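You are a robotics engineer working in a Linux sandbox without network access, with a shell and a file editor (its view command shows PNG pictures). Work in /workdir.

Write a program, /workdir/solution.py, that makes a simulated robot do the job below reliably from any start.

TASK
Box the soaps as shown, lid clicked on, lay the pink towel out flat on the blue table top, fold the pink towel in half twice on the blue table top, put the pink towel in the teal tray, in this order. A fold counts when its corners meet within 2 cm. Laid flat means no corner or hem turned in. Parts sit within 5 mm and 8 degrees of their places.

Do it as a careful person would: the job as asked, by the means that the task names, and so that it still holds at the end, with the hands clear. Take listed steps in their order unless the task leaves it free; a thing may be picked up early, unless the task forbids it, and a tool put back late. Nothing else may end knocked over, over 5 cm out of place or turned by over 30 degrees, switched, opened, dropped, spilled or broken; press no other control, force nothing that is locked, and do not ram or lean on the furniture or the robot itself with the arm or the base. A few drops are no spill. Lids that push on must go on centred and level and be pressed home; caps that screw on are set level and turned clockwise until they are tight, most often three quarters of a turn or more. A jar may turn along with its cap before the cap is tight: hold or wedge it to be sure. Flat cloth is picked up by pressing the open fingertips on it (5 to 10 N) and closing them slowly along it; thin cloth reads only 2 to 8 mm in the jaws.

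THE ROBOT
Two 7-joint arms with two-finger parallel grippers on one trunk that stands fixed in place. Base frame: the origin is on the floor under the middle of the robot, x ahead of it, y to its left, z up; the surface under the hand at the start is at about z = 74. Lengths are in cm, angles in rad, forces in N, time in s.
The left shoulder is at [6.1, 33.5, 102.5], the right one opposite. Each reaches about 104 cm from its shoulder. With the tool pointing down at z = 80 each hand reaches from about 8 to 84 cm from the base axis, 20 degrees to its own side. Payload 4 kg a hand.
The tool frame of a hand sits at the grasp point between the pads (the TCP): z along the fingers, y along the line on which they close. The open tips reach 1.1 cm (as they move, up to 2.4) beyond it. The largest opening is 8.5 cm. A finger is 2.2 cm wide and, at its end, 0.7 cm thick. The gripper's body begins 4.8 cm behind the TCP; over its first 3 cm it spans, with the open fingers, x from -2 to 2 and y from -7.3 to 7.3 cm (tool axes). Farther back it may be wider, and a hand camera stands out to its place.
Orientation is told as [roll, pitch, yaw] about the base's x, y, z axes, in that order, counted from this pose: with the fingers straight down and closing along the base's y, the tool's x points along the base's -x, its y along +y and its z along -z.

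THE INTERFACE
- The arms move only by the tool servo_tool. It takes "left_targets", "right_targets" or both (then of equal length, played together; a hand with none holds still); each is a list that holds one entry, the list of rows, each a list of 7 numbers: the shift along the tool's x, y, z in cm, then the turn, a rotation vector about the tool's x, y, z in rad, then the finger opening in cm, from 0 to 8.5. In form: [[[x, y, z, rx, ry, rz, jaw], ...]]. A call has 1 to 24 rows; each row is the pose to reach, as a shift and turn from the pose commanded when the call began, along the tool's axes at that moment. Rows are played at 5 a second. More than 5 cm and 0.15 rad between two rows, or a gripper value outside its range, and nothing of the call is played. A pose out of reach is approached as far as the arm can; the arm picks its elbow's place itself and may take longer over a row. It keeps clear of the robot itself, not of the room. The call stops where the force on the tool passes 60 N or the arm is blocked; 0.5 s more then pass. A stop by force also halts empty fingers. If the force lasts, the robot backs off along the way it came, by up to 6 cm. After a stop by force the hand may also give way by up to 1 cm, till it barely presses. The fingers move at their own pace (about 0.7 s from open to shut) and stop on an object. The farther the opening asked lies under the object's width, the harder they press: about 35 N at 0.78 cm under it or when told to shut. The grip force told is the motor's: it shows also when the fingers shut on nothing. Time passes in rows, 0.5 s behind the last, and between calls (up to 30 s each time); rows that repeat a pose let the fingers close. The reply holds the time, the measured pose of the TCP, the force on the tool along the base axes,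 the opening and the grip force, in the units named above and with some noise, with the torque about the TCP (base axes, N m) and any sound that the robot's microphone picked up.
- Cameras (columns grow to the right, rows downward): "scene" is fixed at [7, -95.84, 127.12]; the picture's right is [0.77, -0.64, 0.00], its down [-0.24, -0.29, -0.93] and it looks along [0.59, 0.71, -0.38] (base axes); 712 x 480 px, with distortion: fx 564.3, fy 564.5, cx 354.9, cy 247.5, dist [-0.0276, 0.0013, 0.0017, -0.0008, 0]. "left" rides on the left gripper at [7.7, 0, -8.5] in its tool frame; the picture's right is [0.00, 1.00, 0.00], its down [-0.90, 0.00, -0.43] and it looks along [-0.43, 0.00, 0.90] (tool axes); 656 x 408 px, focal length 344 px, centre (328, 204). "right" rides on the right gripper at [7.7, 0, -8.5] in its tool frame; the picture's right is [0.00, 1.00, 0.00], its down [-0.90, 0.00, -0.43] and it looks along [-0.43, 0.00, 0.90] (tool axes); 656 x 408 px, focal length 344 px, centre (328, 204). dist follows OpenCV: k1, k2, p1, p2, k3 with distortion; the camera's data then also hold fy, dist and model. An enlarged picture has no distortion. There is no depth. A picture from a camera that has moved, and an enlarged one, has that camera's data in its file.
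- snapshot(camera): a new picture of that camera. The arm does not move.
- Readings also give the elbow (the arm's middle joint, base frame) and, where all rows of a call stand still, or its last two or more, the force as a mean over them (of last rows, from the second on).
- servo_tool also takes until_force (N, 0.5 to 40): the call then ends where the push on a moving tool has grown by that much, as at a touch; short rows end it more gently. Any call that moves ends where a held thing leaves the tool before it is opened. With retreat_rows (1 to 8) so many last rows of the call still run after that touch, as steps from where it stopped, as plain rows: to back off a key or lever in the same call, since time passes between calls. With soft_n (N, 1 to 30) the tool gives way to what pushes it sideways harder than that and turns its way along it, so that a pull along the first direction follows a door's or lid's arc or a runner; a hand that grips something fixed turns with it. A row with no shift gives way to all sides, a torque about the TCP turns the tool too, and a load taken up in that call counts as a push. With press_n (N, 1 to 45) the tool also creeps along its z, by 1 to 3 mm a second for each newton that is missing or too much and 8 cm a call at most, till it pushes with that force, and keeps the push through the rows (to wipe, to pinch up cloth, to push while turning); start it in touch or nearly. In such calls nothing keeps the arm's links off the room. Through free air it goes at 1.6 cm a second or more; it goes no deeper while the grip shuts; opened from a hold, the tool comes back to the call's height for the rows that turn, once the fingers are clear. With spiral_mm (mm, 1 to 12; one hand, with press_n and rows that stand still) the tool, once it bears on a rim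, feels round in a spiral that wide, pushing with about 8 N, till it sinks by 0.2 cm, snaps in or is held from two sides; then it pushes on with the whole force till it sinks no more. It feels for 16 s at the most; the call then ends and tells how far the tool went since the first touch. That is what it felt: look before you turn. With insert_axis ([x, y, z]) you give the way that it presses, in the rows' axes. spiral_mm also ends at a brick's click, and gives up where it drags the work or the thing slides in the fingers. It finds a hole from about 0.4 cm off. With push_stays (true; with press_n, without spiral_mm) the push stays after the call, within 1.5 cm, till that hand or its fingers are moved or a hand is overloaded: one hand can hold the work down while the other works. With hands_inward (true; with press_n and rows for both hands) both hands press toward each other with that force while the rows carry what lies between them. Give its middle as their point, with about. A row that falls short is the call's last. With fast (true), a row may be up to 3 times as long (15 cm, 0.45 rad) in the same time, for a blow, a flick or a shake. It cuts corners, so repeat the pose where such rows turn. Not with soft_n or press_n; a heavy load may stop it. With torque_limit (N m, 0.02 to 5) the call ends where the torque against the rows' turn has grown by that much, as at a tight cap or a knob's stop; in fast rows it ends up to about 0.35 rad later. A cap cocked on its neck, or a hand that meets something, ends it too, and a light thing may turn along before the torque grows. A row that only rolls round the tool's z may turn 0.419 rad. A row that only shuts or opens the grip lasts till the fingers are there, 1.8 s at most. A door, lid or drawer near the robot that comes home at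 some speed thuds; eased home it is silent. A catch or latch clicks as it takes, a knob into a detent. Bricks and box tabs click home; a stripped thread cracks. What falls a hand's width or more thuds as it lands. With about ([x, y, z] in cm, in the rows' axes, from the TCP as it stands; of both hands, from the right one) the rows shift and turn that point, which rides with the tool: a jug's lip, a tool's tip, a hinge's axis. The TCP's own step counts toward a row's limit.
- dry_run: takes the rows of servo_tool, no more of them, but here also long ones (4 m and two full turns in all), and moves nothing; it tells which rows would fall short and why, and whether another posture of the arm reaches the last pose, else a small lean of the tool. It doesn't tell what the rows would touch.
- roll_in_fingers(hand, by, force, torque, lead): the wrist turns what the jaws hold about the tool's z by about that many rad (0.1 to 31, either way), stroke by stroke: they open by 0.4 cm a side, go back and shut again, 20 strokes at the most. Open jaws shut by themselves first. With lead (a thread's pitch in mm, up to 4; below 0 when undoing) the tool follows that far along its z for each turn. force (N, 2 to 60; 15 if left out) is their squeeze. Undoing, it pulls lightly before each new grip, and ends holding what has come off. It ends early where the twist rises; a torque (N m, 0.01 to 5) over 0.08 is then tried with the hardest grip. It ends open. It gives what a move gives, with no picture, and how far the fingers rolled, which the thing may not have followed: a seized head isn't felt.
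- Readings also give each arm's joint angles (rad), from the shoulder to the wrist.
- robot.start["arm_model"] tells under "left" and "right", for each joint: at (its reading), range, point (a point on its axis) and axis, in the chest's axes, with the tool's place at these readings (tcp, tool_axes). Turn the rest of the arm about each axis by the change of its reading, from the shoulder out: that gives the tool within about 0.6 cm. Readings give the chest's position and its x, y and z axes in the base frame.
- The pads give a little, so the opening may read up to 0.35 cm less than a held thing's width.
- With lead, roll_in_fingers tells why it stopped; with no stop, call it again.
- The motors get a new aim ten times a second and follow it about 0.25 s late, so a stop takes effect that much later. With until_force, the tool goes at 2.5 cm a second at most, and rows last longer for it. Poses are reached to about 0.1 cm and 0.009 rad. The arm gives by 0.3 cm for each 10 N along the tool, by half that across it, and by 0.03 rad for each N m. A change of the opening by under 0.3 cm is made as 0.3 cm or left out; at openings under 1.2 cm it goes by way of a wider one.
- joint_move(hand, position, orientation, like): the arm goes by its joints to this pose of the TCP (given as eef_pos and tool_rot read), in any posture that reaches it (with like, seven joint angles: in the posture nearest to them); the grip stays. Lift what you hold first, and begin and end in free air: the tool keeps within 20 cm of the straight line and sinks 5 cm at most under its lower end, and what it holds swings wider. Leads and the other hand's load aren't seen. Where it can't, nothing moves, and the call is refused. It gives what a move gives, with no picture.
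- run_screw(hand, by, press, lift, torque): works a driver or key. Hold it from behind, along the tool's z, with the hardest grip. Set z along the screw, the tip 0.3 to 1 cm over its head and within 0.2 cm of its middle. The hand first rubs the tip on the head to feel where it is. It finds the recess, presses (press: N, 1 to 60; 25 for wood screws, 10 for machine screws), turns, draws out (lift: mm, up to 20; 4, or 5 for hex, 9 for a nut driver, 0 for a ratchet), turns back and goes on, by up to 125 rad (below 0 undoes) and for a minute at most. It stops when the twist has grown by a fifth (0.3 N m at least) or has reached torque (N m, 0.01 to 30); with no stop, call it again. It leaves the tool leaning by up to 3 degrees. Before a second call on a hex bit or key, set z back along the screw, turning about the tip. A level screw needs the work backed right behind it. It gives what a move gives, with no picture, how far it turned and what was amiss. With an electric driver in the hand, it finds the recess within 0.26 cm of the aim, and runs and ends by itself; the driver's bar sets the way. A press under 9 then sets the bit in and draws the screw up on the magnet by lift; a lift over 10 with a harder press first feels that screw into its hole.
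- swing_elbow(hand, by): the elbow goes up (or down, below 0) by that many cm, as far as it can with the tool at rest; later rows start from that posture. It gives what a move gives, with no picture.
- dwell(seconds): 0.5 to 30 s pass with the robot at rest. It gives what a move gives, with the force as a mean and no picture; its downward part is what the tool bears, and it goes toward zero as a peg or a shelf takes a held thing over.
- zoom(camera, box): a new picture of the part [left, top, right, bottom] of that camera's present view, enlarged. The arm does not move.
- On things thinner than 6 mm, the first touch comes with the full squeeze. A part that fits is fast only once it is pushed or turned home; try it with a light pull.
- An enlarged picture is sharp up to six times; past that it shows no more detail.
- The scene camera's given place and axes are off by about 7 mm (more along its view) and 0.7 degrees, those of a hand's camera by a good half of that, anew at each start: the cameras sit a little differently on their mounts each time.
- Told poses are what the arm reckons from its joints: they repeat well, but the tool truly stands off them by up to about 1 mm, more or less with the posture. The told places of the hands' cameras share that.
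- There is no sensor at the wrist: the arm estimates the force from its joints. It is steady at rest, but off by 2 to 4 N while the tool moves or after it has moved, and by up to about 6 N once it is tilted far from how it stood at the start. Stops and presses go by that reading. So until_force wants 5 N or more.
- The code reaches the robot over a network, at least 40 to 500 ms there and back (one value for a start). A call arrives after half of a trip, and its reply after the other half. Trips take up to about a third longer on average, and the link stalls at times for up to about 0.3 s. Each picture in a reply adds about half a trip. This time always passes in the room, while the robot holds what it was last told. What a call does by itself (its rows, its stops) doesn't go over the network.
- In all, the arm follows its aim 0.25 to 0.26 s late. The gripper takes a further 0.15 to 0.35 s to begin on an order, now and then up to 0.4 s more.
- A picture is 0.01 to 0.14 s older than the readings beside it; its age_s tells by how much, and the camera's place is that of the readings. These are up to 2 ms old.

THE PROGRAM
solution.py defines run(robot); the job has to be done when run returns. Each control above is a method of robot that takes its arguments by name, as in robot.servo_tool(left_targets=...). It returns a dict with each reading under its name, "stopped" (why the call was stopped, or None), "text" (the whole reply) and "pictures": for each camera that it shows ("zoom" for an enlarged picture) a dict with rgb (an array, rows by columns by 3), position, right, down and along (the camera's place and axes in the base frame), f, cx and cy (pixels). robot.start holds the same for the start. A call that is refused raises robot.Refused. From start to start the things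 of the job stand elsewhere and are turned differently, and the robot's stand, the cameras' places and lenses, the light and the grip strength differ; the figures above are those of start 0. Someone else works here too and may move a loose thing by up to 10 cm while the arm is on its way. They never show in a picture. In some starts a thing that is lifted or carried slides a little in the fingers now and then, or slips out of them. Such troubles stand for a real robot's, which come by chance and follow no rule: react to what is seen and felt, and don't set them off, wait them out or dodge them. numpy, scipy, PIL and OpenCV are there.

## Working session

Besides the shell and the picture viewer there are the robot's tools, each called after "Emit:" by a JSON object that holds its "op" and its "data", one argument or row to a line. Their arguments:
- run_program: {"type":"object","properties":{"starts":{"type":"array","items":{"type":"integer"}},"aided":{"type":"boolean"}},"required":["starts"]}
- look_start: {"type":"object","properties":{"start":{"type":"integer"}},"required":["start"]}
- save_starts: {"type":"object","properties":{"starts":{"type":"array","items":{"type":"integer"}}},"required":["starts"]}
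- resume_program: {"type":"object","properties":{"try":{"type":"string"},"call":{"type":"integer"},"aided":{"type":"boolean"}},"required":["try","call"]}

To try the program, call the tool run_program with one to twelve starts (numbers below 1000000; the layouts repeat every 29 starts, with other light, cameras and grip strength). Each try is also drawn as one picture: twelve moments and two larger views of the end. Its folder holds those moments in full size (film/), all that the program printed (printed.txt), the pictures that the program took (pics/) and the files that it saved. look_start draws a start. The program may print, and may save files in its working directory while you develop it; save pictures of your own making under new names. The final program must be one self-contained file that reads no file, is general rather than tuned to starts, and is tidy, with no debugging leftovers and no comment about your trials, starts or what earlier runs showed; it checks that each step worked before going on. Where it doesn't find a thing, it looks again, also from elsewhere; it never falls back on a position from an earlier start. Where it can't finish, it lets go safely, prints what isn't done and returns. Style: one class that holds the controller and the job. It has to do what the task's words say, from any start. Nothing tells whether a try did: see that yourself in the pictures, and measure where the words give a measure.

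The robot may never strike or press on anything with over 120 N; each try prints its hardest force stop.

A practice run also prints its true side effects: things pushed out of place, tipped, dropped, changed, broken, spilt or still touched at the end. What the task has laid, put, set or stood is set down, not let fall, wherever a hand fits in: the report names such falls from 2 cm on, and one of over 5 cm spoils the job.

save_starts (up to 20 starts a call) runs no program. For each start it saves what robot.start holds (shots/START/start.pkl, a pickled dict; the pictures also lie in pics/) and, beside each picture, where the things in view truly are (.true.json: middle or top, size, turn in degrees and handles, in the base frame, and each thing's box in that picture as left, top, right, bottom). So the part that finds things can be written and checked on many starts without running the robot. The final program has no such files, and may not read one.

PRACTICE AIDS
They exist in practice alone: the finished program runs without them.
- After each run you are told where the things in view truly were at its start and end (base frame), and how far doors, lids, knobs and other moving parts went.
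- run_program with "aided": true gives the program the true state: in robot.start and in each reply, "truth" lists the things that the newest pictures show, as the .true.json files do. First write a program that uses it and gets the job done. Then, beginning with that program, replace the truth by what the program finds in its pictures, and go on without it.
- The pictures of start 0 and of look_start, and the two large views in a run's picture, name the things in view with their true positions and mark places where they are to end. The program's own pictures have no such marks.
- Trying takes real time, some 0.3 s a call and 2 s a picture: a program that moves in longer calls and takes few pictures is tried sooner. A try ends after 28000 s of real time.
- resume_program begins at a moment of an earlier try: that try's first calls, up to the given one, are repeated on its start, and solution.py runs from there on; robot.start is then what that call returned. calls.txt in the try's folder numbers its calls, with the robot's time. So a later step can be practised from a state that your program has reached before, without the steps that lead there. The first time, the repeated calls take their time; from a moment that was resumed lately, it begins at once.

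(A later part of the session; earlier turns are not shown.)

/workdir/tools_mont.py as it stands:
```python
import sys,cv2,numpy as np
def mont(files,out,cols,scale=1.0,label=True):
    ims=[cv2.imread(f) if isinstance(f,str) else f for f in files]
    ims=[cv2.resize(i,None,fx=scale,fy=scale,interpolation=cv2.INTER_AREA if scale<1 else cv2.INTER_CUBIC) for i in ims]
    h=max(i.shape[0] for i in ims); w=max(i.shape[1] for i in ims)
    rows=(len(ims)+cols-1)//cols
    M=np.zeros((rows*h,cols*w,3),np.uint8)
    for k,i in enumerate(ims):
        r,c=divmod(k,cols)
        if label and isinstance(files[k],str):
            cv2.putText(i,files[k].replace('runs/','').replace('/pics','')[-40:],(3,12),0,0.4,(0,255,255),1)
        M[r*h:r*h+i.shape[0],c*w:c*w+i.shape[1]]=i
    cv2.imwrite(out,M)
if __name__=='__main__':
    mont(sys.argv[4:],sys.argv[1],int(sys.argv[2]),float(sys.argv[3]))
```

View /workdir/tmp/m.png

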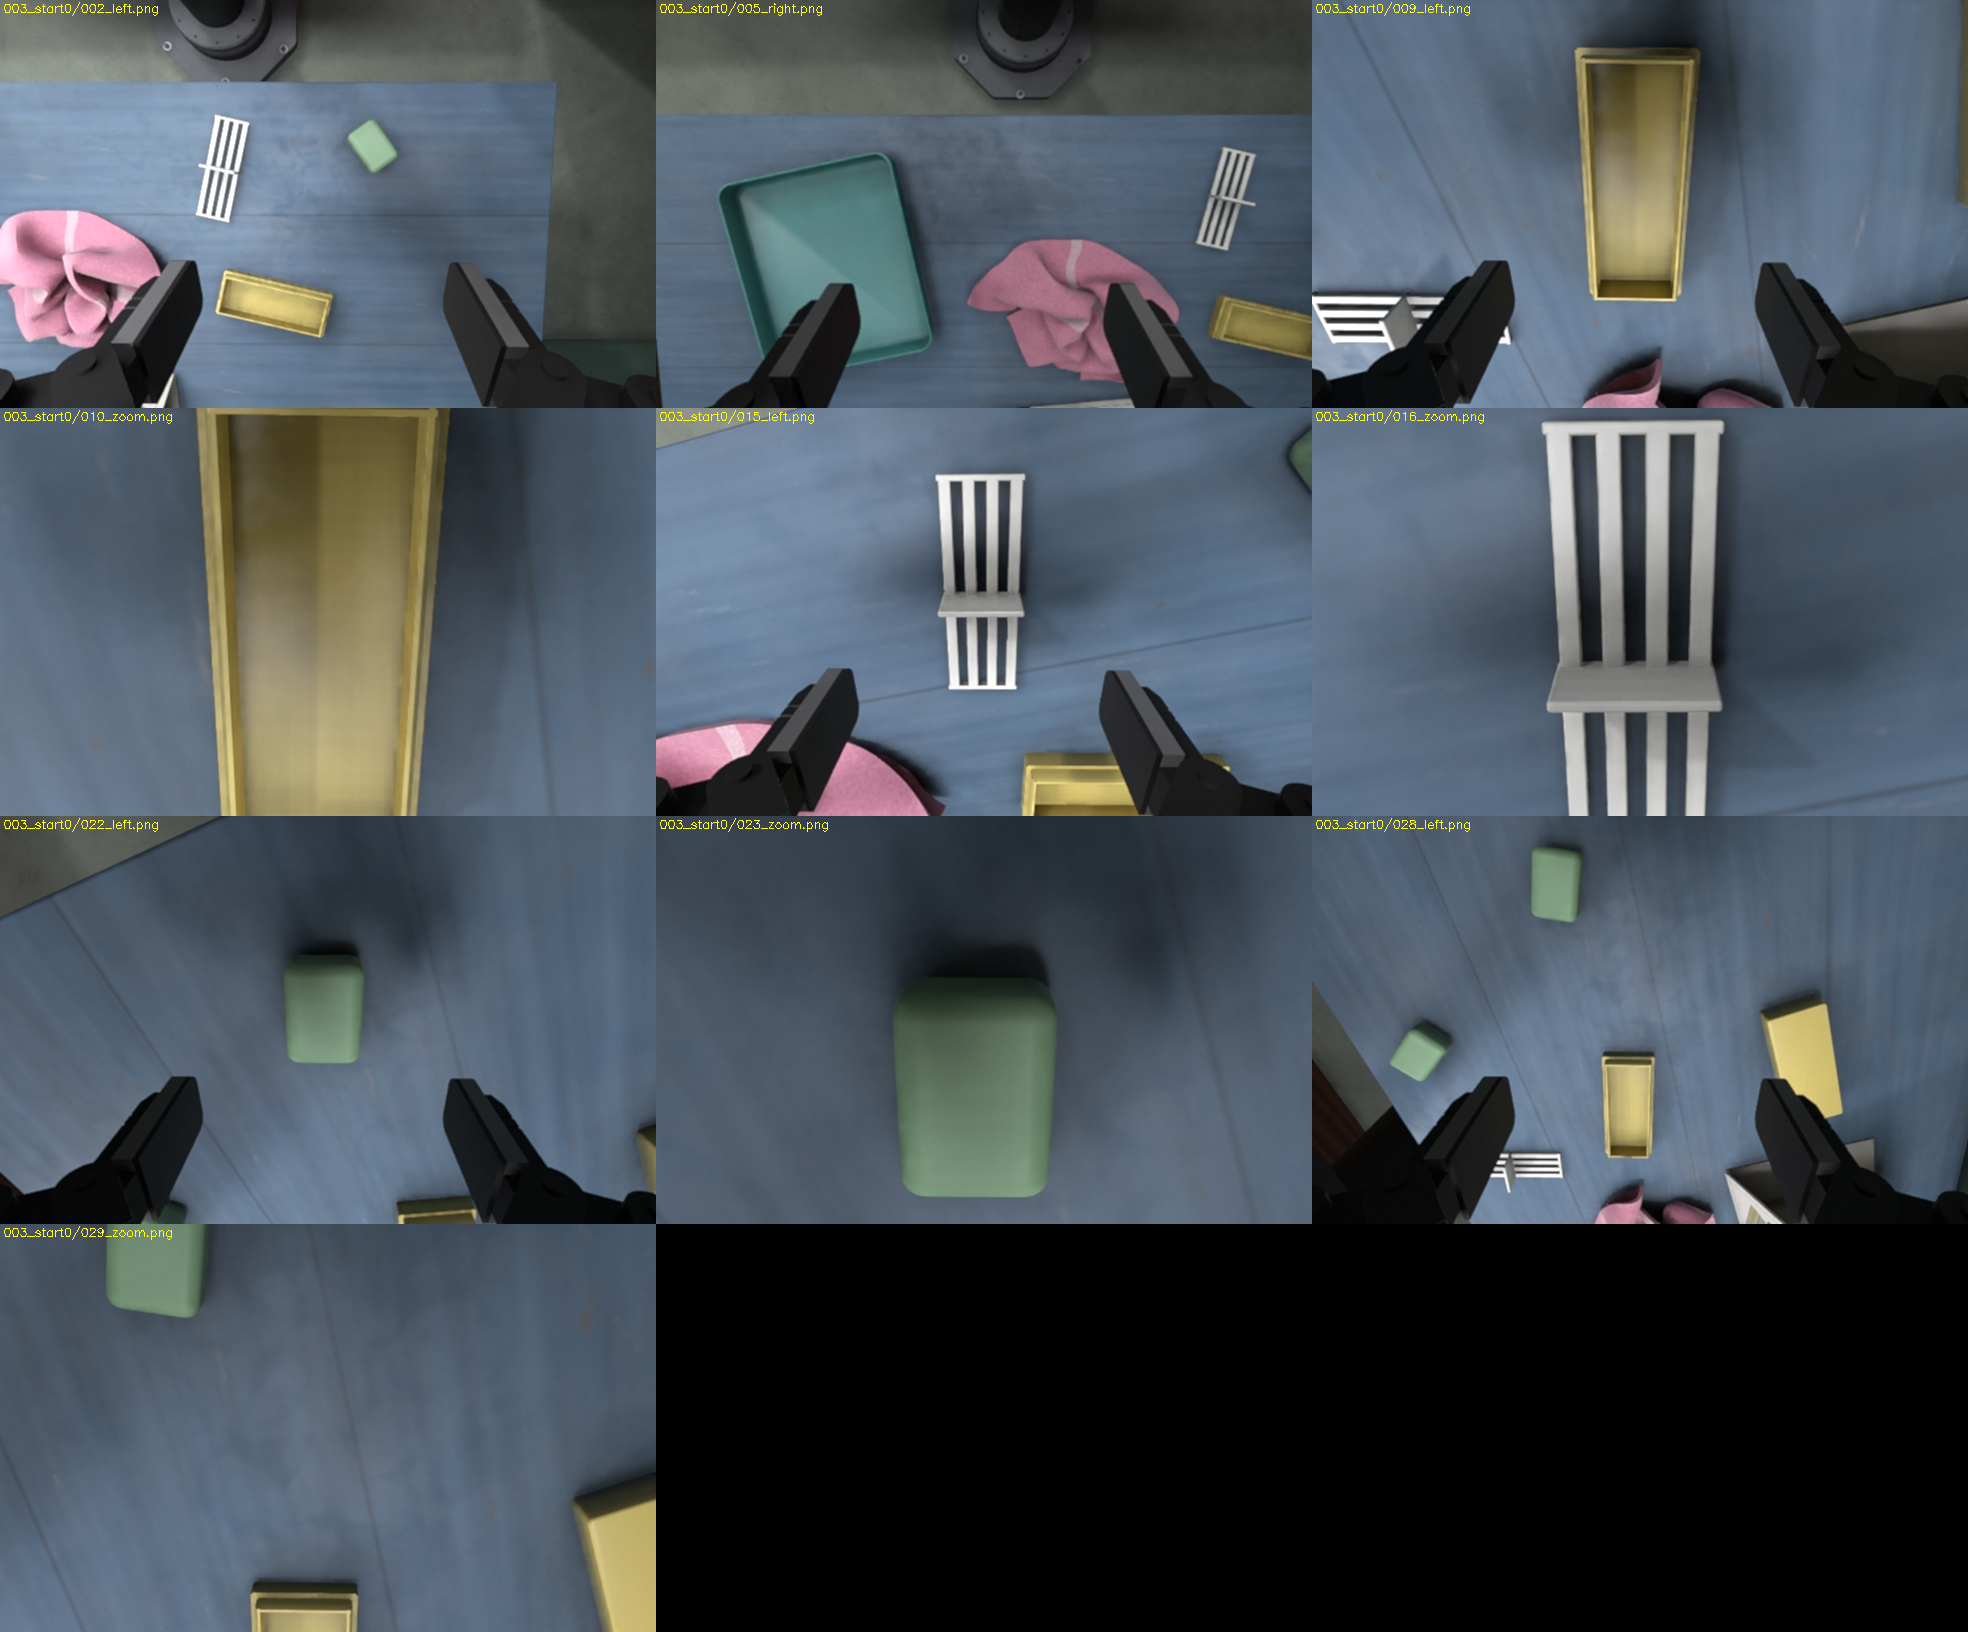

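```bash
cd /workdir; cat > dev/base0.py <<'E'
import math, time, pickle
import numpy as np, cv2
from scipy.spatial.transform import Rotation as Rot
R0=np.diag([-1.,1.,-1.])
PI=math.pi
def rpy(r,p,y): return Rot.from_euler('xyz',[r,p,y]).as_matrix()@R0
def tool(yaw,lean=(0,0)):
    return Rot.from_rotvec([lean[1],-lean[0],0]).as_matrix()@Rot.from_rotvec([0,0,yaw]).as_matrix()@R0
SH={'left':np.array([6.,33.]),'right':np.array([6.,-33.])}
def split(R):
    z=R[:,2]; a=math.acos(np.clip(-z[2],-1,1)); n=np.hypot(z[0],z[1])
    lean=z[:2]/n*a if n>1e-9 else np.zeros(2)
    Y=Rot.from_rotvec([lean[1],-lean[0],0]).as_matrix().T@R@R0
    return math.atan2(Y[1,0],Y[0,0]),lean
def near(a,ref): return (a-ref+PI)%(2*PI)-PI+ref
class B:
    def __init__(s,robot):
        s.r=robot; s.last={}; s.T={}; s.note(robot.start)
        s.jaw={h:s.last[h+'_gripper_width'] for h in('left','right')}
    def note(s,r):
        s.last.update({k:v for k,v in r.items() if k!='pictures'})
        for t in r.get('truth',[]): s.T[t['name']]=t
        return r
    def pos(s,h): return np.array(s.last[h+'_eef_pos'],float)
    def rot(s,h): return rpy(*s.last[h+'_tool_rot'])
    def pan(s,h,p): d=np.array(p[:2])-SH[h]; return math.atan2(d[1],d[0])
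    def state(s,h):
        yaw,lean=split(s.rot(h)); q7=s.last[h+'_joint angles'][6]*(-1 if h=='left' else 1)
        yaw=near(yaw,s.pan(h,s.pos(h))-PI+q7)
        return np.array([*s.pos(h),yaw,*lean,s.jaw[h]])
    def go(s,h,p=None,yaw=None,lean=None,jaw=None,**kw):
        return s.path({h:[dict(p=p,yaw=yaw,lean=lean,jaw=jaw)]},**kw)
    def path(s,ways,step=4.,hold=0,minrows=1,quiet=False,**kw):
        K={}
        for h,ws in ways.items():
            cur=s.state(h); K[h]=[cur]
            for w in ws:
                c=K[h][-1].copy()
                if w.get('p') is not None: c[:3]=w['p']
                if w.get('yaw') is not None: c[3]=near(w['yaw'],s.pan(h,c)-PI)
                if w.get('lean') is not None: c[4:6]=w['lean']
                if w.get('jaw') is not None: c[6]=w['jaw']
                K[h].append(c)
            s.jaw[h]=K[h][-1][6]
        P={h:[] for h in K}
        for i in range(len(next(iter(K.values())))-1):
            n=minrows
            for h in K:
                d=K[h][i+1]-K[h][i]
                n=max(n,math.ceil(np.linalg.norm(d[:3])/step),math.ceil((abs(d[3])+np.linalg.norm(d[4:6]))/0.14))
            for h in K:
                P[h]+=[K[h][i]+(K[h][i+1]-K[h][i])*k/n for k in range(1,n+1)]
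        for h in P: P[h]+=[P[h][-1]]*hold
        N=len(next(iter(P.values())))
        for i in range(0,N,24):
            a={}
            for h in P:
                R=s.rot(h);p=s.pos(h)
                a[h+'_targets']=[[[*map(float,R.T@(c[:3]-p)),*map(float,Rot.from_matrix(R.T@tool(c[3],c[4:6])).as_rotvec()),float(np.clip(c[6],0,8.5))] for c in P[h][i:i+24]]]
            r=s.note(s.r.servo_tool(**a,**kw))
            extra={k:v for k,v in r.items() if not any(x in k for x in('eef_pos','tool_rot','_force','_torque','width','joint','elbow','chest','truth','pictures','text')) and k!='t' and v is not None}
            if extra and not quiet: print('  !',extra)
            if r['stopped']: break
        return r
    def show(s,h,tag=''):
        L=s.last; print(tag,L['t'],h,L[h+'_eef_pos'],L[h+'_tool_rot'],'F',L[h+'_force'],'w',L[h+'_gripper_width'],L[h+'_finger_force'],'q',np.round(L[h+'_joint angles'],2).tolist())
    def snap(s,c): return s.note(s.r.snapshot(camera=c))['pictures'][c]
    def towel(s,tag=''):
        t=s.T['pink towel']; print(tag,'towel',t['centre'],t['own_corners'],t['top_z'],t['lies_open'],{k:v for k,v in t.items() if k not in('name','centre','own_corners','top_z','lies_open','corners')}); return np.array(t['own_corners'])
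E
cat dev/base0.py > solution.py; cat >> solution.py <<'E'
def pinch(b,h,p,yaw,w=4.):
    b.go(h,[p[0],p[1],86],yaw,(0,0),w); b.snap(h)
    b.go(h,[p[0],p[1],78.5]); b.show(h)
    b.go(h,[p[0],p[1],75],until_force=6); b.show(h,'touch')
    b.go(h,jaw=0,minrows=10,hold=3,press_n=7); b.show(h,'shut')
    b.snap(h)
    b.go(h,b.pos(h)+[0,0,4]); b.show(h,'lift')
    b.snap(h)
def run(robot):
    b=B(robot); t0=time.time()
    C=b.towel(); m=C.mean(0)
    b.path({'left':[dict(p=[55,30,100],yaw=-PI,lean=(0.2,0))],'right':[dict(p=[55,-5,100],yaw=-PI,lean=(0.44,0))]}); b.show('left'); b.show('right')
    b.snap('right')
    b.go('right',[55,-25,100],-PI,(0,0))
    pinch(b,'left',C[3][:2]+[-0.8,-1.8],-PI/2); b.towel()
    print(time.time()-t0)
    pinch(b,'right',C[2][:2]+[-0.5,1.8],PI/2); b.towel()
    b.path({'left':[dict(p=[60,15,95]),dict(p=[55,15,112])],'right':[dict(p=[60,-12,95]),dict(p=[55,-12,112])]}); b.show('left'); b.show('right')
    b.snap('scene'); b.towel()
    for k in range(4):
        b.path({'left':[dict(p=b.pos('left')+[0,1,0])],'right':[dict(p=b.pos('right')-[0,1,0])]},hold=2); b.show('left'); b.show('right'); b.snap('scene'); b.towel()
        if b.last['left_force'][1]-b.last['right_force'][1]<-10: break
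    print(time.time()-t0)
E
```

```text
(no output)
```

Emit:
{"op": "run_program", "data": {
  "starts": [0],
  "aided": true
}}

```text
start 0: the program ran to its end; ended at 53 s after 30 calls; force stops 0; side effects: wash towel is still touched; picture: runs/004_start0/film.png
truly, at the start (base frame, cm): soap dish middle [67.8, 25.9, 75.1], turned -103.0 degrees; drain grid middle [50.3, 19.4, 75.4], turned -13.0 degrees; green soap middle [47.5, 38.4, 75.2], turned 36.0 degrees; green soap middle [67.4, 51.5, 75.2], turned 69.0 degrees; soap dish lid middle [88.0, 28.2, 75.4], turned -82.0 degrees; pink towel middle [65.4, 0.3, 76.0], its own corners [[75.4, 0.8, 74.3], [66.3, -9.4, 74.3], [63.8, -14.6, 76.1], [66.5, 12.7, 75.1]], 32% lying open; blue table top top [74.2, 2.0, 74.0], turned -90.0 degrees; towel tray top [58.8, -32.3, 74.4], turned -78.0 degrees
truly, at the end (base frame, cm): soap dish middle [67.8, 25.9, 75.1], turned -103.0 degrees; drain grid middle [50.3, 19.4, 75.4], turned -13.0 degrees; green soap middle [47.5, 38.4, 75.2], turned 36.0 degrees; green soap middle [67.4, 51.5, 75.2], turned 69.0 degrees; soap dish lid middle [88.0, 28.2, 75.4], turned -82.0 degrees; pink towel middle [55.8, 1.3, 100.1], its own corners [[57.2, 17.5, 84.3], [52.1, -17.6, 89.6], [55.0, -15.7, 109.3], [54.9, 19.6, 110.4]], 11% lying open; blue table top top [74.2, 2.0, 74.0], turned -90.0 degrees; towel tray top [58.8, -32.3, 74.4], turned -78.0 degrees; teal tray middle [58.8, -32.3, 75.7], turned -78.0 degrees
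.6 q [0.68, 1.03, 0.75, 1.2, -0.69, 1.17, -1.49]
 towel [65.7, 0.4, 76.4] [[75.4, 0.8, 74.3], [66.3, -9.4, 74.3], [63.4, -14.8, 77.7], [65.6, 11.8, 79.0]] 81.1 0.29 {}
 42.9 left [54.97, 15.0, 112.03] [0.0, 0.002, -1.578] F [-1.5, 0.5, 0.5] w 0.31 34.8 q [0.54, 0.53, 0.39, 0.93, -0.19, 1.71, -1.79]
 42.9 right [54.95, -11.94, 112.05] [0.002, 0.0, 1.567] F [0.4, -2.6, -1.3] w 0.53 34.9 q [0.76, 0.62, 0.86, 0.88, -0.47, 1.8, -1.7]
 towel [55.6, 1.6, 98.9] [[55.7, 16.5, 84.0], [49.3, -12.5, 89.9], [55.1, -14.0, 109.5], [55.0, 16.0, 110.3]] 112.3 0.22 {}
  ! {'left_mean force': [-1.17, 0.01, 0.73], 'right_mean force': [1.27, -1.07, -1.12]}
 45.1 left [55.04, 16.06, 112.05] [0.002, 0.002, -1.576] F [-1.2, -0.1, 0.7] w 0.31 34.9 q [0.52, 0.52, 0.39, 0.95, -0.19, 1.7, -1.77]
 45.1 right [54.92, -12.95, 111.97] [0.0, 0.0, 1.567] F [1.4, -0.9, -1.1] w 0.53 34.8 q [0.77, 0.62, 0.89, 0.91, -0.48, 1.79, -1.66]
 towel [55.4, 1.6, 99.1] [[56.2, 17.2, 84.0], [49.9, -14.4, 89.9], [55.0, -14.9, 109.4], [55.0, 17.0, 110.4]] 112.3 0.19 {}
  ! {'left_mean force': [-1.11, -0.5, 0.91], 'right_mean force': [1.13, -1.31, -1.61]}
 47.4 left [54.98, 17.0, 111.99] [0.002, 0.0, -1.576] F [-1.2, -0.8, 1.1] w 0.31 34.9 q [0.51, 0.51, 0.4, 0.97, -0.19, 1.7, -1.75]
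 47.4 right [54.98, -13.94, 112.02] [0.002, -0.002, 1.567] F [1.3, -1.3, -1.6] w 0.53 34.6 q [0.76, 0.61, 0.89, 0.92, -0.47, 1.78, -1.65]
 towel [55.8, 1.7, 99.4] [[56.7, 17.5, 84.0], [50.7, -15.8, 89.8], [54.9, -15.6, 109.4], [55.0, 17.9, 110.3]] 112.3 0.17 {}
  ! {'left_mean force': [-1.94, -2.32, 0.5], 'right_mean force': [0.34, 1.52, -1.62]}
 49.6 left [54.96, 17.92, 112.07] [0.002, -0.003, -1.576] F [-2.3, -2.6, 0.3] w 0.31 34.9 q [0.5, 0.5, 0.4, 0.98, -0.19, 1.69, -1.73]
 49.6 right [54.97, -14.87, 112.02] [0.002, -0.004, 1.569] F [0.3, 1.7, -1.7] w 0.53 34.9 q [0.75, 0.6, 0.89, 0.94, -0.47, 1.77, -1.63]
 towel [55.7, 1.5, 99.8] [[57.4, 17.4, 84.1], [51.3, -17.1, 89.8], [55.0, -15.0, 109.2], [54.9, 18.9, 110.4]] 112.3 0.14 {}
  ! {'left_mean force': [-2.33, -5.57, -0.16], 'right_mean force': [0.35, 5.39, -1.94]}
 51.9 left [54.85, 18.65, 112.04] [0.001, -0.009, -1.581] F [-2.4, -5.7, -0.1] w 0.31 34.8 q [0.48, 0.49, 0.4, 1.0, -0.19, 1.68, -1.71]
 51.9 right [54.87, -15.66, 111.98] [0.001, -0.009, 1.57] F [0.3, 5.4, -2.0] w 0.53 34.7 q [0.74, 0.59, 0.89, 0.96, -0.46, 1.76, -1.61]
 towel [56.0, 1.3, 100.1] [[59.2, 17.3, 84.4], [52.5, -17.8, 89.6], [55.0, -15.7, 109.3], [54.9, 19.6, 110.4]] 112.3 0.12 {}
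119.90118932723999
```

```bash
cd /workdir; D=$(ls -d runs/* | tail -1); cut -c1-400 $D/printed.txt; python3 tools_mont.py tmp/m.png 4 0.7 $(ls $D/pics/*.png | grep -v 000_ | head -12)
```

```text
 towel [65.4, 0.3, 76.0] [[75.4, 0.8, 74.3], [66.3, -9.4, 74.3], [63.8, -14.6, 76.1], [66.5, 12.7, 75.1]] 80.2 0.32 {}
 7.3 left [54.98, 29.94, 99.98] [-0.004, 0.194, -3.14] F [-1.0, -0.1, 0.5] w 8.51 0.0 q [0.08, 0.34, 0.02, 1.62, 0.01, 0.99, -0.08]
 7.3 right [55.09, -4.99, 100.08] [0.002, 0.44, 3.136] F [-1.7, -0.5, -0.1] w 8.51 0.0 q [1.08, 0.45, 0.63, 1.6, -0.04, 0.79, -0.54]
 16.0 left [65.7, 10.88, 78.54] [0.003, -0.002, -1.576] F [-1.0, 0.3, 2.5] w 4.03 0.0 q [0.49, 1.03, 0.33, 1.05, -0.32, 1.1, -1.74]
  ! {'stopped': "stopped in row 1 (left hand): the force on the tool changed by as much as was asked; the commanded pose now lies on the row's line, as far along as the tool got", 'stopped in row 1 (left hand)': "the force on the tool changed by as much as was asked; the commanded pose now lies on the row's line, as far along as the tool got"}
touch 18.2 left [65.77, 10.82, 77.01] [0.003, -0.002, -1.576] F [-3.1, 0.8, 4.5] w 4.03 0.6 q [0.49, 1.05, 0.32, 1.06, -0.32, 1.07, -1.74]
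  ! {'left_mean force': [-2.62, 0.46, 7.09], 'right_mean force': [0.96, -1.07, -0.39]}
shut 22.5 left [65.91, 10.9, 77.15] [0.009, 0.0, -1.576] F [-1.3, 1.1, 7.3] w 0.45 35.2 q [0.49, 1.05, 0.32, 1.06, -0.32, 1.07, -1.74]
lift 24.4 left [65.57, 10.95, 80.52] [-0.002, 0.004, -1.576] F [-2.3, 0.5, -1.3] w 0.31 34.7 q [0.5, 1.01, 0.34, 1.04, -0.31, 1.14, -1.74]
 towel [65.5, 0.5, 76.1] [[75.4, 0.8, 74.3], [66.3, -9.4, 74.3], [61.7, -14.9, 74.4], [65.7, 11.8, 79.0]] 80.2 0.32 {}
33.574584007263184
 30.7 right [63.36, -12.85, 78.46] [0.003, 0.002, 1.571] F [-1.3, -1.0, -1.1] w 4.0 0.0 q [0.68, 1.05, 0.75, 1.2, -0.71, 1.14, -1.48]
  ! {'stopped': "stopped in row 1 (right hand): the force on the tool changed by as much as was asked; the commanded pose now lies on the row's line, as far along as the tool got", 'stopped in row 1 (right hand)': "the force on the tool changed by as much as was asked; the commanded pose now lies on the row's line, as far along as the tool got"}
touch 33.0 right [63.35, -12.73, 76.57] [0.005, 0.002, 1.571] F [-1.0, -1.8, 1.3] w 4.0 0.6 q [0.67, 1.08, 0.73, 1.21, -0.72, 1.11, -1.47]
  ! {'left_mean force': [-1.69, 0.2, 0.23], 'right_mean force': [-2.39, -1.34, 6.52]}
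shut 37.2 right [63.32, -12.7, 76.65] [0.0, -0.003, 1.571] F [-1.7, -1.0, 7.0] w 0.53 34.5 q [0.67, 1.08, 0.73, 1.22, -0.72, 1.1, -1.47]
lift 39.2 right [63.35, -12.77, 80.16] [0.0, -0.002, 1.569] F [0.2, -2.4, -0.9] w 0.53 34.6 q [0.68, 1.03, 0.75, 1.2, -0.69, 1.17, -1.49]
 towel [65.7, 0.4, 76.4] [[75.4, 0.8, 74.3], [66.3, -9.4, 74.3], [63.4, -14.8, 77.7], [65.6, 11.8, 79.0]] 81.1 0.29 {}
 42.9 left [54.97, 15.0, 112.03] [0.0, 0.002, -1.578] F [-1.5, 0.5, 0.5] w 0.31 34.8 q [0.54, 0.53, 0.39, 0.93, -0.19, 1.71, -1.79]
 42.9 right [54.95, -11.94, 112.05] [0.002, 0.0, 1.567] F [0.4, -2.6, -1.3] w 0.53 34.9 q [0.76, 0.62, 0.86, 0.88, -0.47, 1.8, -1.7]
 towel [55.6, 1.6, 98.9] [[55.7, 16.5, 84.0], [49.3, -12.5, 89.9], [55.1, -14.0, 109.5], [55.0, 16.0, 110.3]] 112.3 0.22 {}
  ! {'left_mean force': [-1.17, 0.01, 0.73], 'right_mean force': [1.27, -1.07, -1.12]}
 45.1 left [55.04, 16.06, 112.05] [0.002, 0.002, -1.576] F [-1.2, -0.1, 0.7] w 0.31 34.9 q [0.52, 0.52, 0.39, 0.95, -0.19, 1.7, -1.77]
 45.1 right [54.92, -12.95, 111.97] [0.0, 0.0, 1.567] F [1.4, -0.9, -1.1] w 0.53 34.8 q [0.77, 0.62, 0.89, 0.91, -0.48, 1.79, -1.66]
 towel [55.4, 1.6, 99.1] [[56.2, 17.2, 84.0], [49.9, -14.4, 89.9], [55.0, -14.9, 109.4], [55.0, 17.0, 110.4]] 112.3 0.19 {}
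  ! {'left_mean force': [-1.11, -0.5, 0.91], 'right_mean force': [1.13, -1.31, -1.61]}
 47.4 left [54.98, 17.0, 111.99] [0.002, 0.0, -1.576] F [-1.2, -0.8, 1.1] w 0.31 34.9 q [0.51, 0.51, 0.4, 0.97, -0.19, 1.7, -1.75]
 47.4 right [54.98, -13.94, 112.02] [0.002, -0.002, 1.567] F [1.3, -1.3, -1.6] w 0.53 34.6 q [0.76, 0.61, 0.89, 0.92, -0.47, 1.78, -1.65]
 towel [55.8, 1.7, 99.4] [[56.7, 17.5, 84.0], [50.7, -15.8, 89.8], [54.9, -15.6, 109.4], [55.0, 17.9, 110.3]] 112.3 0.17 {}
  ! {'left_mean force': [-1.94, -2.32, 0.5], 'right_mean force': [0.34, 1.52, -1.62]}
 49.6 left [54.96, 17.92, 112.07] [0.002, -0.003, -1.576] F [-2.3, -2.6, 0.3] w 0.31 34.9 q [0.5, 0.5, 0.4, 0.98, -0.19, 1.69, -1.73]
 49.6 right [54.97, -14.87, 112.02] [0.002, -0.004, 1.569] F [0.3, 1.7, -1.7] w 0.53 34.9 q [0.75, 0.6, 0.89, 0.94, -0.47, 1.77, -1.63]
 towel [55.7, 1.5, 99.8] [[57.4, 17.4, 84.1], [51.3, -17.1, 89.8], [55.0, -15.0, 109.2], [54.9, 18.9, 110.4]] 112.3 0.14 {}
  ! {'left_mean force': [-2.33, -5.57, -0.16], 'right_mean force': [0.35, 5.39, -1.94]}
 51.9 left [54.85, 18.65, 112.04] [0.001, -0.009, -1.581] F [-2.4, -5.7, -0.1] w 0.31 34.8 q [0.48, 0.49, 0.4, 1.0, -0.19, 1.68, -1.71]
 51.9 right [54.87, -15.66, 111.98] [0.001, -0.009, 1.57] F [0.3, 5.4, -2.0] w 0.53 34.7 q [0.74, 0.59, 0.89, 0.96, -0.46, 1.76, -1.61]
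 towel [56.0, 1.3, 100.1] [[59.2, 17.3, 84.4], [52.5, -17.8, 89.6], [55.0, -15.7, 109.3], [54.9, 19.6, 110.4]] 112.3 0.12 {}
119.90118932723999
```

View /workdir/tmp/m.png

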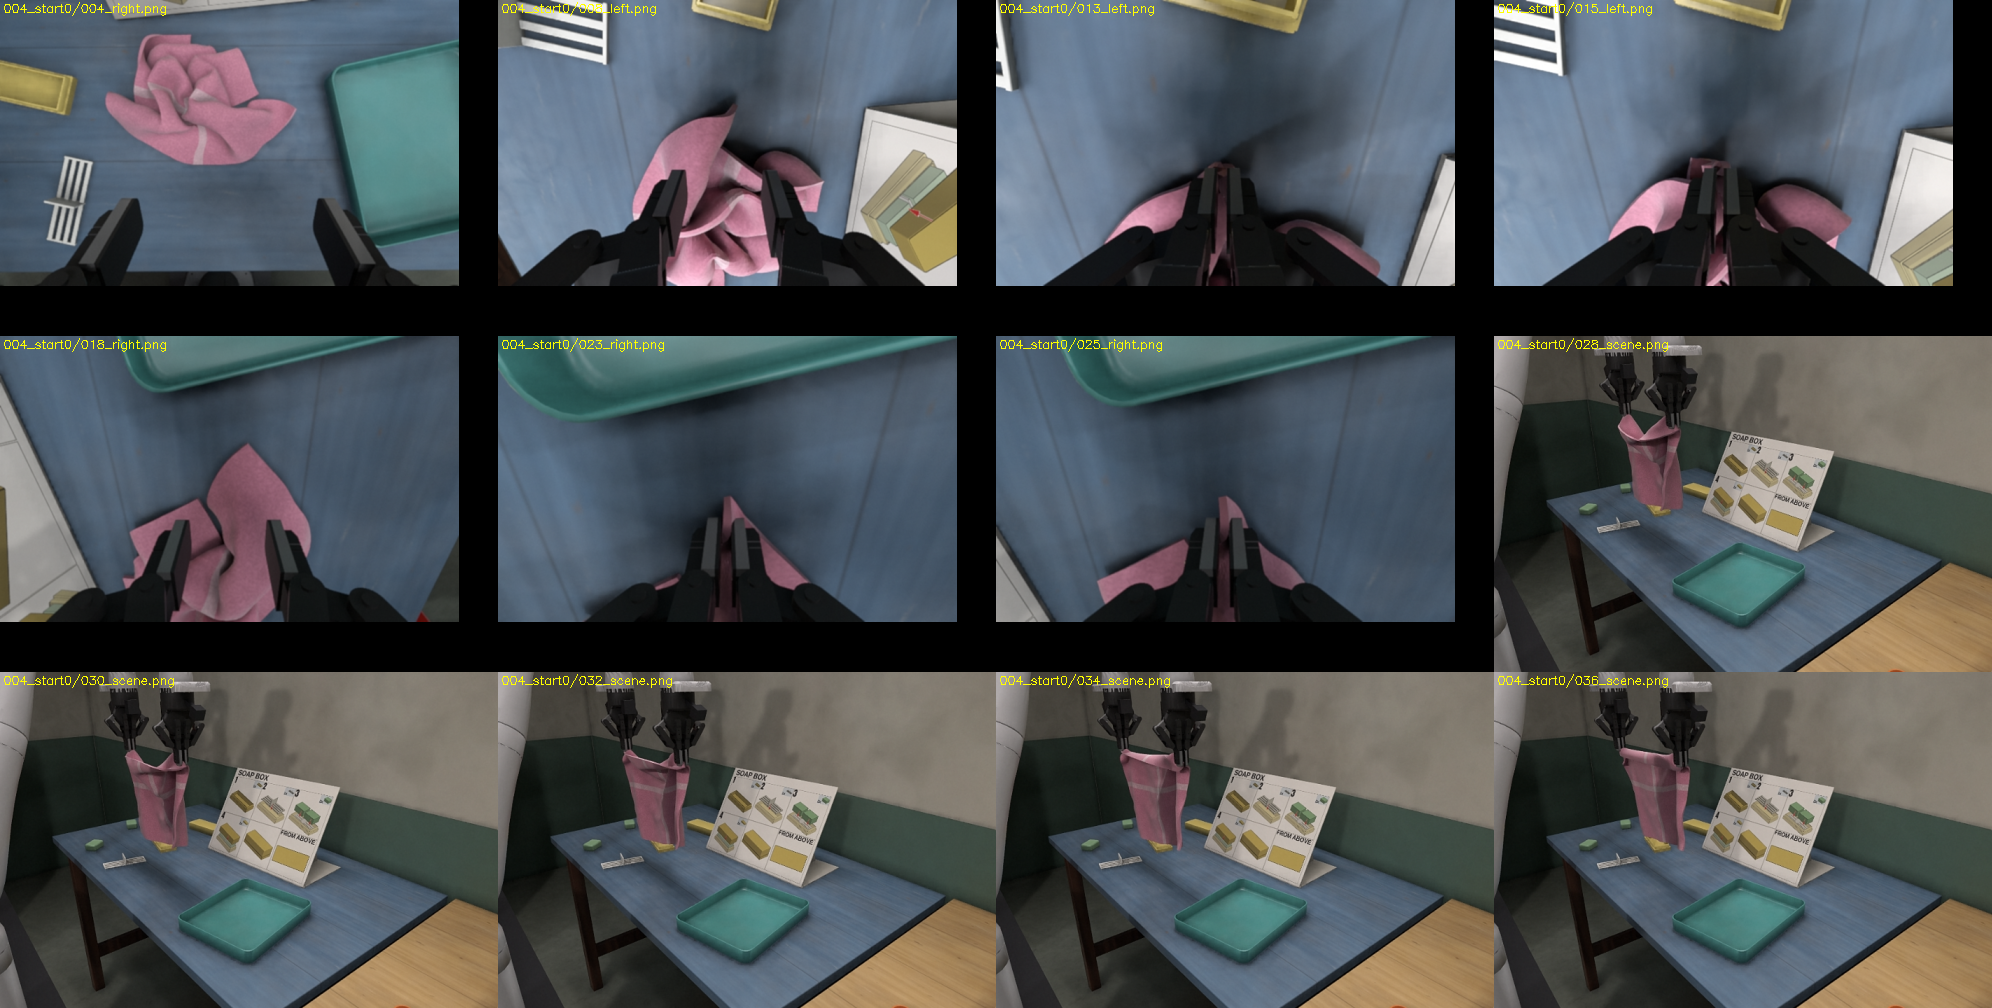

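```bash
cd /workdir; cat dev/base0.py > solution.py; cat >> solution.py <<'E'
def best(b,h,p,yaw):
    ref=b.pan(h,p)-PI
    return min((near(yaw,ref),near(yaw+PI,ref)),key=lambda y:abs(y-ref))
def run(robot):
    b=B(robot); t0=time.time(); h='left'
    b.go(h,[55,28,100],-PI,(0.4,0)); b.snap(h)
    T={}
    for t in b.last['truth']+robot.start['truth']: T.setdefault(t['name'],{})[tuple(t.get('centre',[0]))]=t
    get=lambda n,i=0:(np.array(list(T[n].values())[i]['centre']),math.radians(list(T[n].values())[i]['yaw']))
    D,dy=get('soap dish')
    def zoom(box): b.note(robot.zoom(camera=h,box=box))
    def parts(tag):
        b.snap(h); print(tag,[(t['name'],t['centre'],t['yaw'],t['tilt'],t['foot_top_z']) for t in b.last['truth'] if 'soap' in t['name'] or 'grid' in t['name']])
    for yy in (0,PI/2):
        b.go(h,[D[0],D[1],82],best(b,h,D,dy+yy),(0,0)); zoom([128,10,528,330] if yy==0 else [128,100,528,300])
    G,gy=get('drain grid')
    b.go(h,[G[0],G[1],84],best(b,h,G,gy+PI/2),(0,0),2.5)
    b.go(h,[G[0],G[1],77.6]); b.go(h,jaw=0); b.show(h,'grid')
    b.go(h,[G[0],G[1],82]); parts('lifted')
    b.go(h,[D[0],D[1],82],best(b,h,D,dy+PI/2)); b.show(h); parts('over')
    b.go(h,[D[0],D[1],77],until_force=6); b.show(h,'down')
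    b.go(h,jaw=2); b.go(h,[D[0],D[1],84]); parts('grid in')
    u=np.array([math.cos(dy),math.sin(dy),0])
    for i in range(2):
        S,sy=get('green soap',i)
        b.go(h,[S[0],S[1],84],best(b,h,S,sy),(0,0),6.)
        b.go(h,[S[0],S[1],77.4]); b.go(h,jaw=3.5); b.show(h,'soap')
        b.go(h,[S[0],S[1],82]); parts('lifted')
        P=D+u*(3.3 if i else -3.3)
        b.go(h,[P[0],P[1],82],best(b,h,D,dy)); b.show(h); parts('over')
        b.go(h,[P[0],P[1],77],until_force=6); b.show(h,'down')
        b.go(h,b.pos(h)+[0,0,0.2],jaw=5.2); b.go(h,[P[0],P[1],84]); parts('soap in')
    L,ly=get('soap dish lid')
    b.go(h,[L[0],L[1],84],best(b,h,L,ly),(0,0),8.)
    b.go(h,[L[0],L[1],77.]); b.go(h,jaw=5.2); b.show(h,'lid')
    b.go(h,[L[0],L[1],82]); parts('lifted')
    b.go(h,[D[0],D[1],82],best(b,h,D,dy)); b.show(h); parts('over')
    b.go(h,[D[0],D[1],77],until_force=6); b.show(h,'down'); parts('lid')
    b.go(h,press_n=20,minrows=8); b.show(h,'press'); parts('lid')
    b.go(h,jaw=8); b.go(h,[D[0],D[1],82],jaw=0)
    b.go(h,[D[0],D[1],78],until_force=6); b.show(h,'top')
    b.go(h,press_n=40,minrows=12); b.show(h,'press');  b.go(h,[D[0],D[1],84],jaw=8); parts('end')
    b.go(h,[D[0],D[1],77.]); b.go(h,jaw=5.2); b.show(h,'box')
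    b.go(h,[D[0],D[1],79.]); parts('up'); b.go(h,[D[0]+5,D[1]+15,79.],best(b,h,D,dy+0.7));b.go(h,[D[0]+5,D[1]+15,76.],until_force=6); b.go(h,jaw=8); b.go(h,b.pos(h)+[0,0,10]); parts('moved')
    print(time.time()-t0)
E
```

```text
(no output)
```

Emit:
{"op": "run_program", "data": {
  "starts": [6,3],
  "aided": true
}}

```text
start 6: the program ran to its end; ended at 91 s after 66 calls; force stops 0; side effects: none; picture: runs/005_start6/film.png
truly, at the start (base frame, cm): soap dish middle [57.6, 24.2, 75.1], turned -101.0 degrees; drain grid middle [45.4, 24.2, 75.4], turned -96.0 degrees; green soap middle [41.5, 36.2, 75.2], turned 97.0 degrees; green soap middle [38.6, 26.1, 75.2], turned 96.0 degrees; soap dish lid middle [71.3, 29.7, 75.4], turned -132.0 degrees; pink towel middle [57.8, -6.4, 76.2], its own corners [[67.4, -3.8, 74.5], [61.8, -15.5, 74.3], [61.1, -20.6, 74.5], [54.7, 5.4, 76.2]], 30% lying open; blue table top top [69.2, -3.0, 74.0], turned -90.0 degrees; towel tray top [54.0, -41.7, 74.4], turned -60.0 degrees; leaflet middle [85.7, -1.6, 87.3], turned -85.0 degrees; teal tray middle [54.0, -41.7, 75.7], turned -60.0 degrees
truly, at the end (base frame, cm): soap dish middle [62.7, 39.2, 75.1], turned 119.0 degrees; soap dish lid middle [62.7, 39.2, 76.6], turned 119.0 degrees; pink towel middle [57.8, -6.4, 76.2], its own corners [[67.4, -3.8, 74.5], [61.8, -15.5, 74.3], [61.1, -20.6, 74.5], [54.7, 5.4, 76.2]], 30% lying open; blue table top top [69.2, -3.0, 74.0], turned -90.0 degrees; towel tray top [54.0, -41.7, 74.4], turned -60.0 degrees; leaflet middle [85.7, -1.6, 87.3], turned -85.0 degrees; teal tray middle [54.0, -41.7, 75.7], turned -60.0 degrees
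soap', [57.1, 21.0, 76.1], -102.0, 0, [74.9, 77.4]), ('soap dish lid', [57.8, 24.1, 76.6], -101.0, 0, [75.2, 78.0])]
  ! {'left_mean force': [-1.21, -0.35, 1.51], 'right_mean force': [-0.4, -0.3, 2.05]}
  ! {'stopped': "stopped in row 1 (left hand): the force on the tool changed by as much as was asked; the commanded pose now lies on the row's line, as far along as the tool got", 'stopped in row 1 (left hand)': "the force on the tool changed by as much as was asked; the commanded pose now lies on the row's line, as far along as the tool got"}
top 74.6 left [57.56, 24.24, 80.4] [0.0, 0.0, -1.759] F [0.4, 0.5, 2.0] w 0.0 33.1 q [0.2, 0.77, 0.05, 1.55, -0.05, 0.82, -1.51]
  ! {'left_mean force': [-9.38, 2.78, 34.06], 'right_mean force': [-0.27, -0.17, 2.14]}
press 77.5 left [57.7, 24.21, 80.33] [0.009, 0.0, -1.759] F [-10.9, 3.0, 39.1] w 0.0 34.3 q [0.2, 0.77, 0.05, 1.55, -0.05, 0.81, -1.51]
end [('soap dish', [58.0, 24.1, 75.1], -101.0, 0, [74.0, 76.2]), ('drain grid', [58.1, 24.2, 75.8], -101.0, 0, [74.4, 77.2]), ('green soap', [58.7, 27.4, 76.1], -101.0, 0, [74.9, 77.4]), ('green soap', [57.3, 20.9, 76.1], -102.0, 0, [74.9, 77.4]), ('soap dish lid', [58.0, 24.1, 76.6], -101.0, 0, [75.2, 78.0])]
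  ! {'left_mean force': [0.91, 0.58, 1.31], 'right_mean force': [-0.4, -0.18, 2.21]}
box 81.6 left [57.57, 24.2, 77.1] [0.002, 0.004, -1.761] F [0.6, 0.6, 2.5] w 5.8 33.8 q [0.2, 0.82, 0.06, 1.57, -0.06, 0.75, -1.5]
up [('soap dish', [57.6, 24.2, 76.9], -101.0, 0, [75.8, 78.0]), ('drain grid', [57.7, 24.3, 77.6], -101.0, 0, [76.2, 79.0]), ('green soap', [58.4, 27.5, 78.0], -101.0, 0, [76.7, 79.2]), ('green soap', [57.1, 21.0, 78.0], -102.0, 0, [76.7, 79.2]), ('soap dish lid', [57.7, 24.2, 78.4], -101.0, 0, [77.0, 79.9])]
  ! {'stopped': "stopped in row 1 (left hand): the force on the tool changed by as much as was asked; the commanded pose now lies on the row's line, as far along as the tool got", 'stopped in row 1 (left hand)': "the force on the tool changed by as much as was asked; the commanded pose now lies on the row's line, as far along as the tool got"}
  ! {'left_mean force': [0.31, -0.1, 0.45], 'right_mean force': [-0.35, 0.28, 1.74]}
moved [('soap dish', [62.7, 39.2, 75.1], 119.0, 0, [74.0, 76.2]), ('drain grid', [62.7, 39.1, 75.8], 119.0, 0, [74.4, 77.2]), ('green soap', [64.2, 36.2, 76.1], 119.0, 0, [74.9, 77.4]), ('green soap', [61.0, 42.0, 76.1], 119.0, 0, [74.9, 77.4]), ('soap dish lid', [62.7, 39.2, 76.6], 119.0, 0, [75.2, 78.0])]
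122.37343239784241

start 3: the program ran to its end; ended at 89 s after 66 calls; force stops 0; side effects: none; picture: runs/005_start3/film.png
truly, at the start (base frame, cm): soap dish middle [58.4, 34.0, 75.1], turned -172.0 degrees; drain grid middle [43.0, 15.1, 75.4], turned -10.0 degrees; green soap middle [39.2, 32.8, 75.2], turned 73.0 degrees; green soap middle [57.3, 7.3, 75.2], turned 68.0 degrees; soap dish lid middle [62.9, 20.8, 75.4], turned -5.0 degrees; pink towel middle [50.4, -8.6, 76.0], its own corners [[60.0, -7.3, 74.4], [51.7, -18.3, 74.3], [49.3, -22.9, 76.1], [50.3, 3.7, 74.5]], 29% lying open; blue table top top [69.2, -8.0, 74.0], turned -90.0 degrees; towel tray top [58.1, -39.5, 74.4], turned -99.0 degrees; teal tray middle [58.1, -39.5, 75.7], turned -99.0 degrees
truly, at the end (base frame, cm): soap dish middle [63.8, 49.5, 75.1], turned -132.0 degrees; soap dish lid middle [63.8, 49.5, 76.6], turned 48.0 degrees; pink towel middle [50.4, -8.6, 76.0], its own corners [[60.0, -7.3, 74.4], [51.7, -18.3, 74.3], [49.3, -22.9, 76.1], [50.3, 3.7, 74.5]], 29% lying open; blue table top top [69.2, -8.0, 74.0], turned -90.0 degrees; towel tray top [58.1, -39.5, 74.4], turned -99.0 degrees; teal tray middle [58.1, -39.5, 75.7], turned -99.0 degrees
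een soap', [55.2, 33.6, 76.1], -172.0, 0, [74.9, 77.4]), ('soap dish lid', [58.7, 34.0, 76.6], 8.0, 0, [75.2, 78.0])]
  ! {'left_mean force': [0.11, -0.32, 1.03], 'right_mean force': [-0.37, 0.32, 0.29]}
  ! {'stopped': "stopped in row 1 (left hand): the force on the tool changed by as much as was asked; the commanded pose now lies on the row's line, as far along as the tool got", 'stopped in row 1 (left hand)': "the force on the tool changed by as much as was asked; the commanded pose now lies on the row's line, as far along as the tool got"}
top 74.1 left [58.29, 34.02, 80.42] [-0.005, 0.0, -3.004] F [-0.4, -0.4, 0.8] w 0.0 16.0 q [0.02, 0.77, 0.07, 1.55, -0.06, 0.83, -0.07]
  ! {'left_mean force': [-8.75, 0.16, 33.47], 'right_mean force': [-0.77, 0.56, 0.73]}
press 77.1 left [58.56, 34.01, 80.34] [-0.002, 0.009, -3.002] F [-8.9, -0.1, 38.4] w 0.0 15.8 q [0.02, 0.77, 0.07, 1.55, -0.06, 0.82, -0.07]
end [('soap dish', [59.0, 34.0, 75.1], -172.0, 0, [74.0, 76.2]), ('drain grid', [59.0, 34.0, 75.8], 8.0, 0, [74.4, 77.2]), ('green soap', [62.2, 34.4, 76.1], 8.0, 0, [74.9, 77.4]), ('green soap', [55.6, 33.6, 76.1], -172.0, 0, [74.9, 77.4]), ('soap dish lid', [59.0, 34.0, 76.6], 8.0, 0, [75.2, 78.0])]
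  ! {'left_mean force': [0.13, -0.79, 0.53], 'right_mean force': [-0.92, 0.7, 0.7]}
box 81.5 left [58.39, 33.97, 76.97] [-0.002, -0.002, -3.004] F [0.1, -0.7, 0.6] w 5.8 17.5 q [0.02, 0.83, 0.06, 1.56, -0.07, 0.75, -0.06]
up [('soap dish', [59.1, 34.1, 77.2], -172.0, 0, [76.0, 78.3]), ('drain grid', [59.1, 34.0, 77.9], 8.0, 0, [76.4, 79.3]), ('green soap', [62.2, 34.5, 78.2], 8.0, 0, [76.9, 79.5]), ('green soap', [55.7, 33.6, 78.2], -172.0, 0, [77.0, 79.5]), ('soap dish lid', [59.1, 34.1, 78.7], 8.0, 0, [77.3, 80.1])]
  ! {'stopped': "stopped in row 1 (left hand): the force on the tool changed by as much as was asked; the commanded pose now lies on the row's line, as far along as the tool got", 'stopped in row 1 (left hand)': "the force on the tool changed by as much as was asked; the commanded pose now lies on the row's line, as far along as the tool got"}
  ! {'left_mean force': [-1.19, -0.88, 1.21], 'right_mean force': [-0.94, 0.18, 1.09]}
moved [('soap dish', [63.8, 49.5, 75.1], -132.0, 0, [74.0, 76.2]), ('drain grid', [63.9, 49.4, 75.8], 48.0, 0, [74.4, 77.2]), ('green soap', [66.0, 51.8, 76.1], 48.0, 0, [74.9, 77.4]), ('green soap', [61.5, 46.9, 76.1], -132.0, 0, [74.9, 77.4]), ('soap dish lid', [63.8, 49.5, 76.6], 48.0, 0, [75.2, 78.0])]
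105.5512490272522
```

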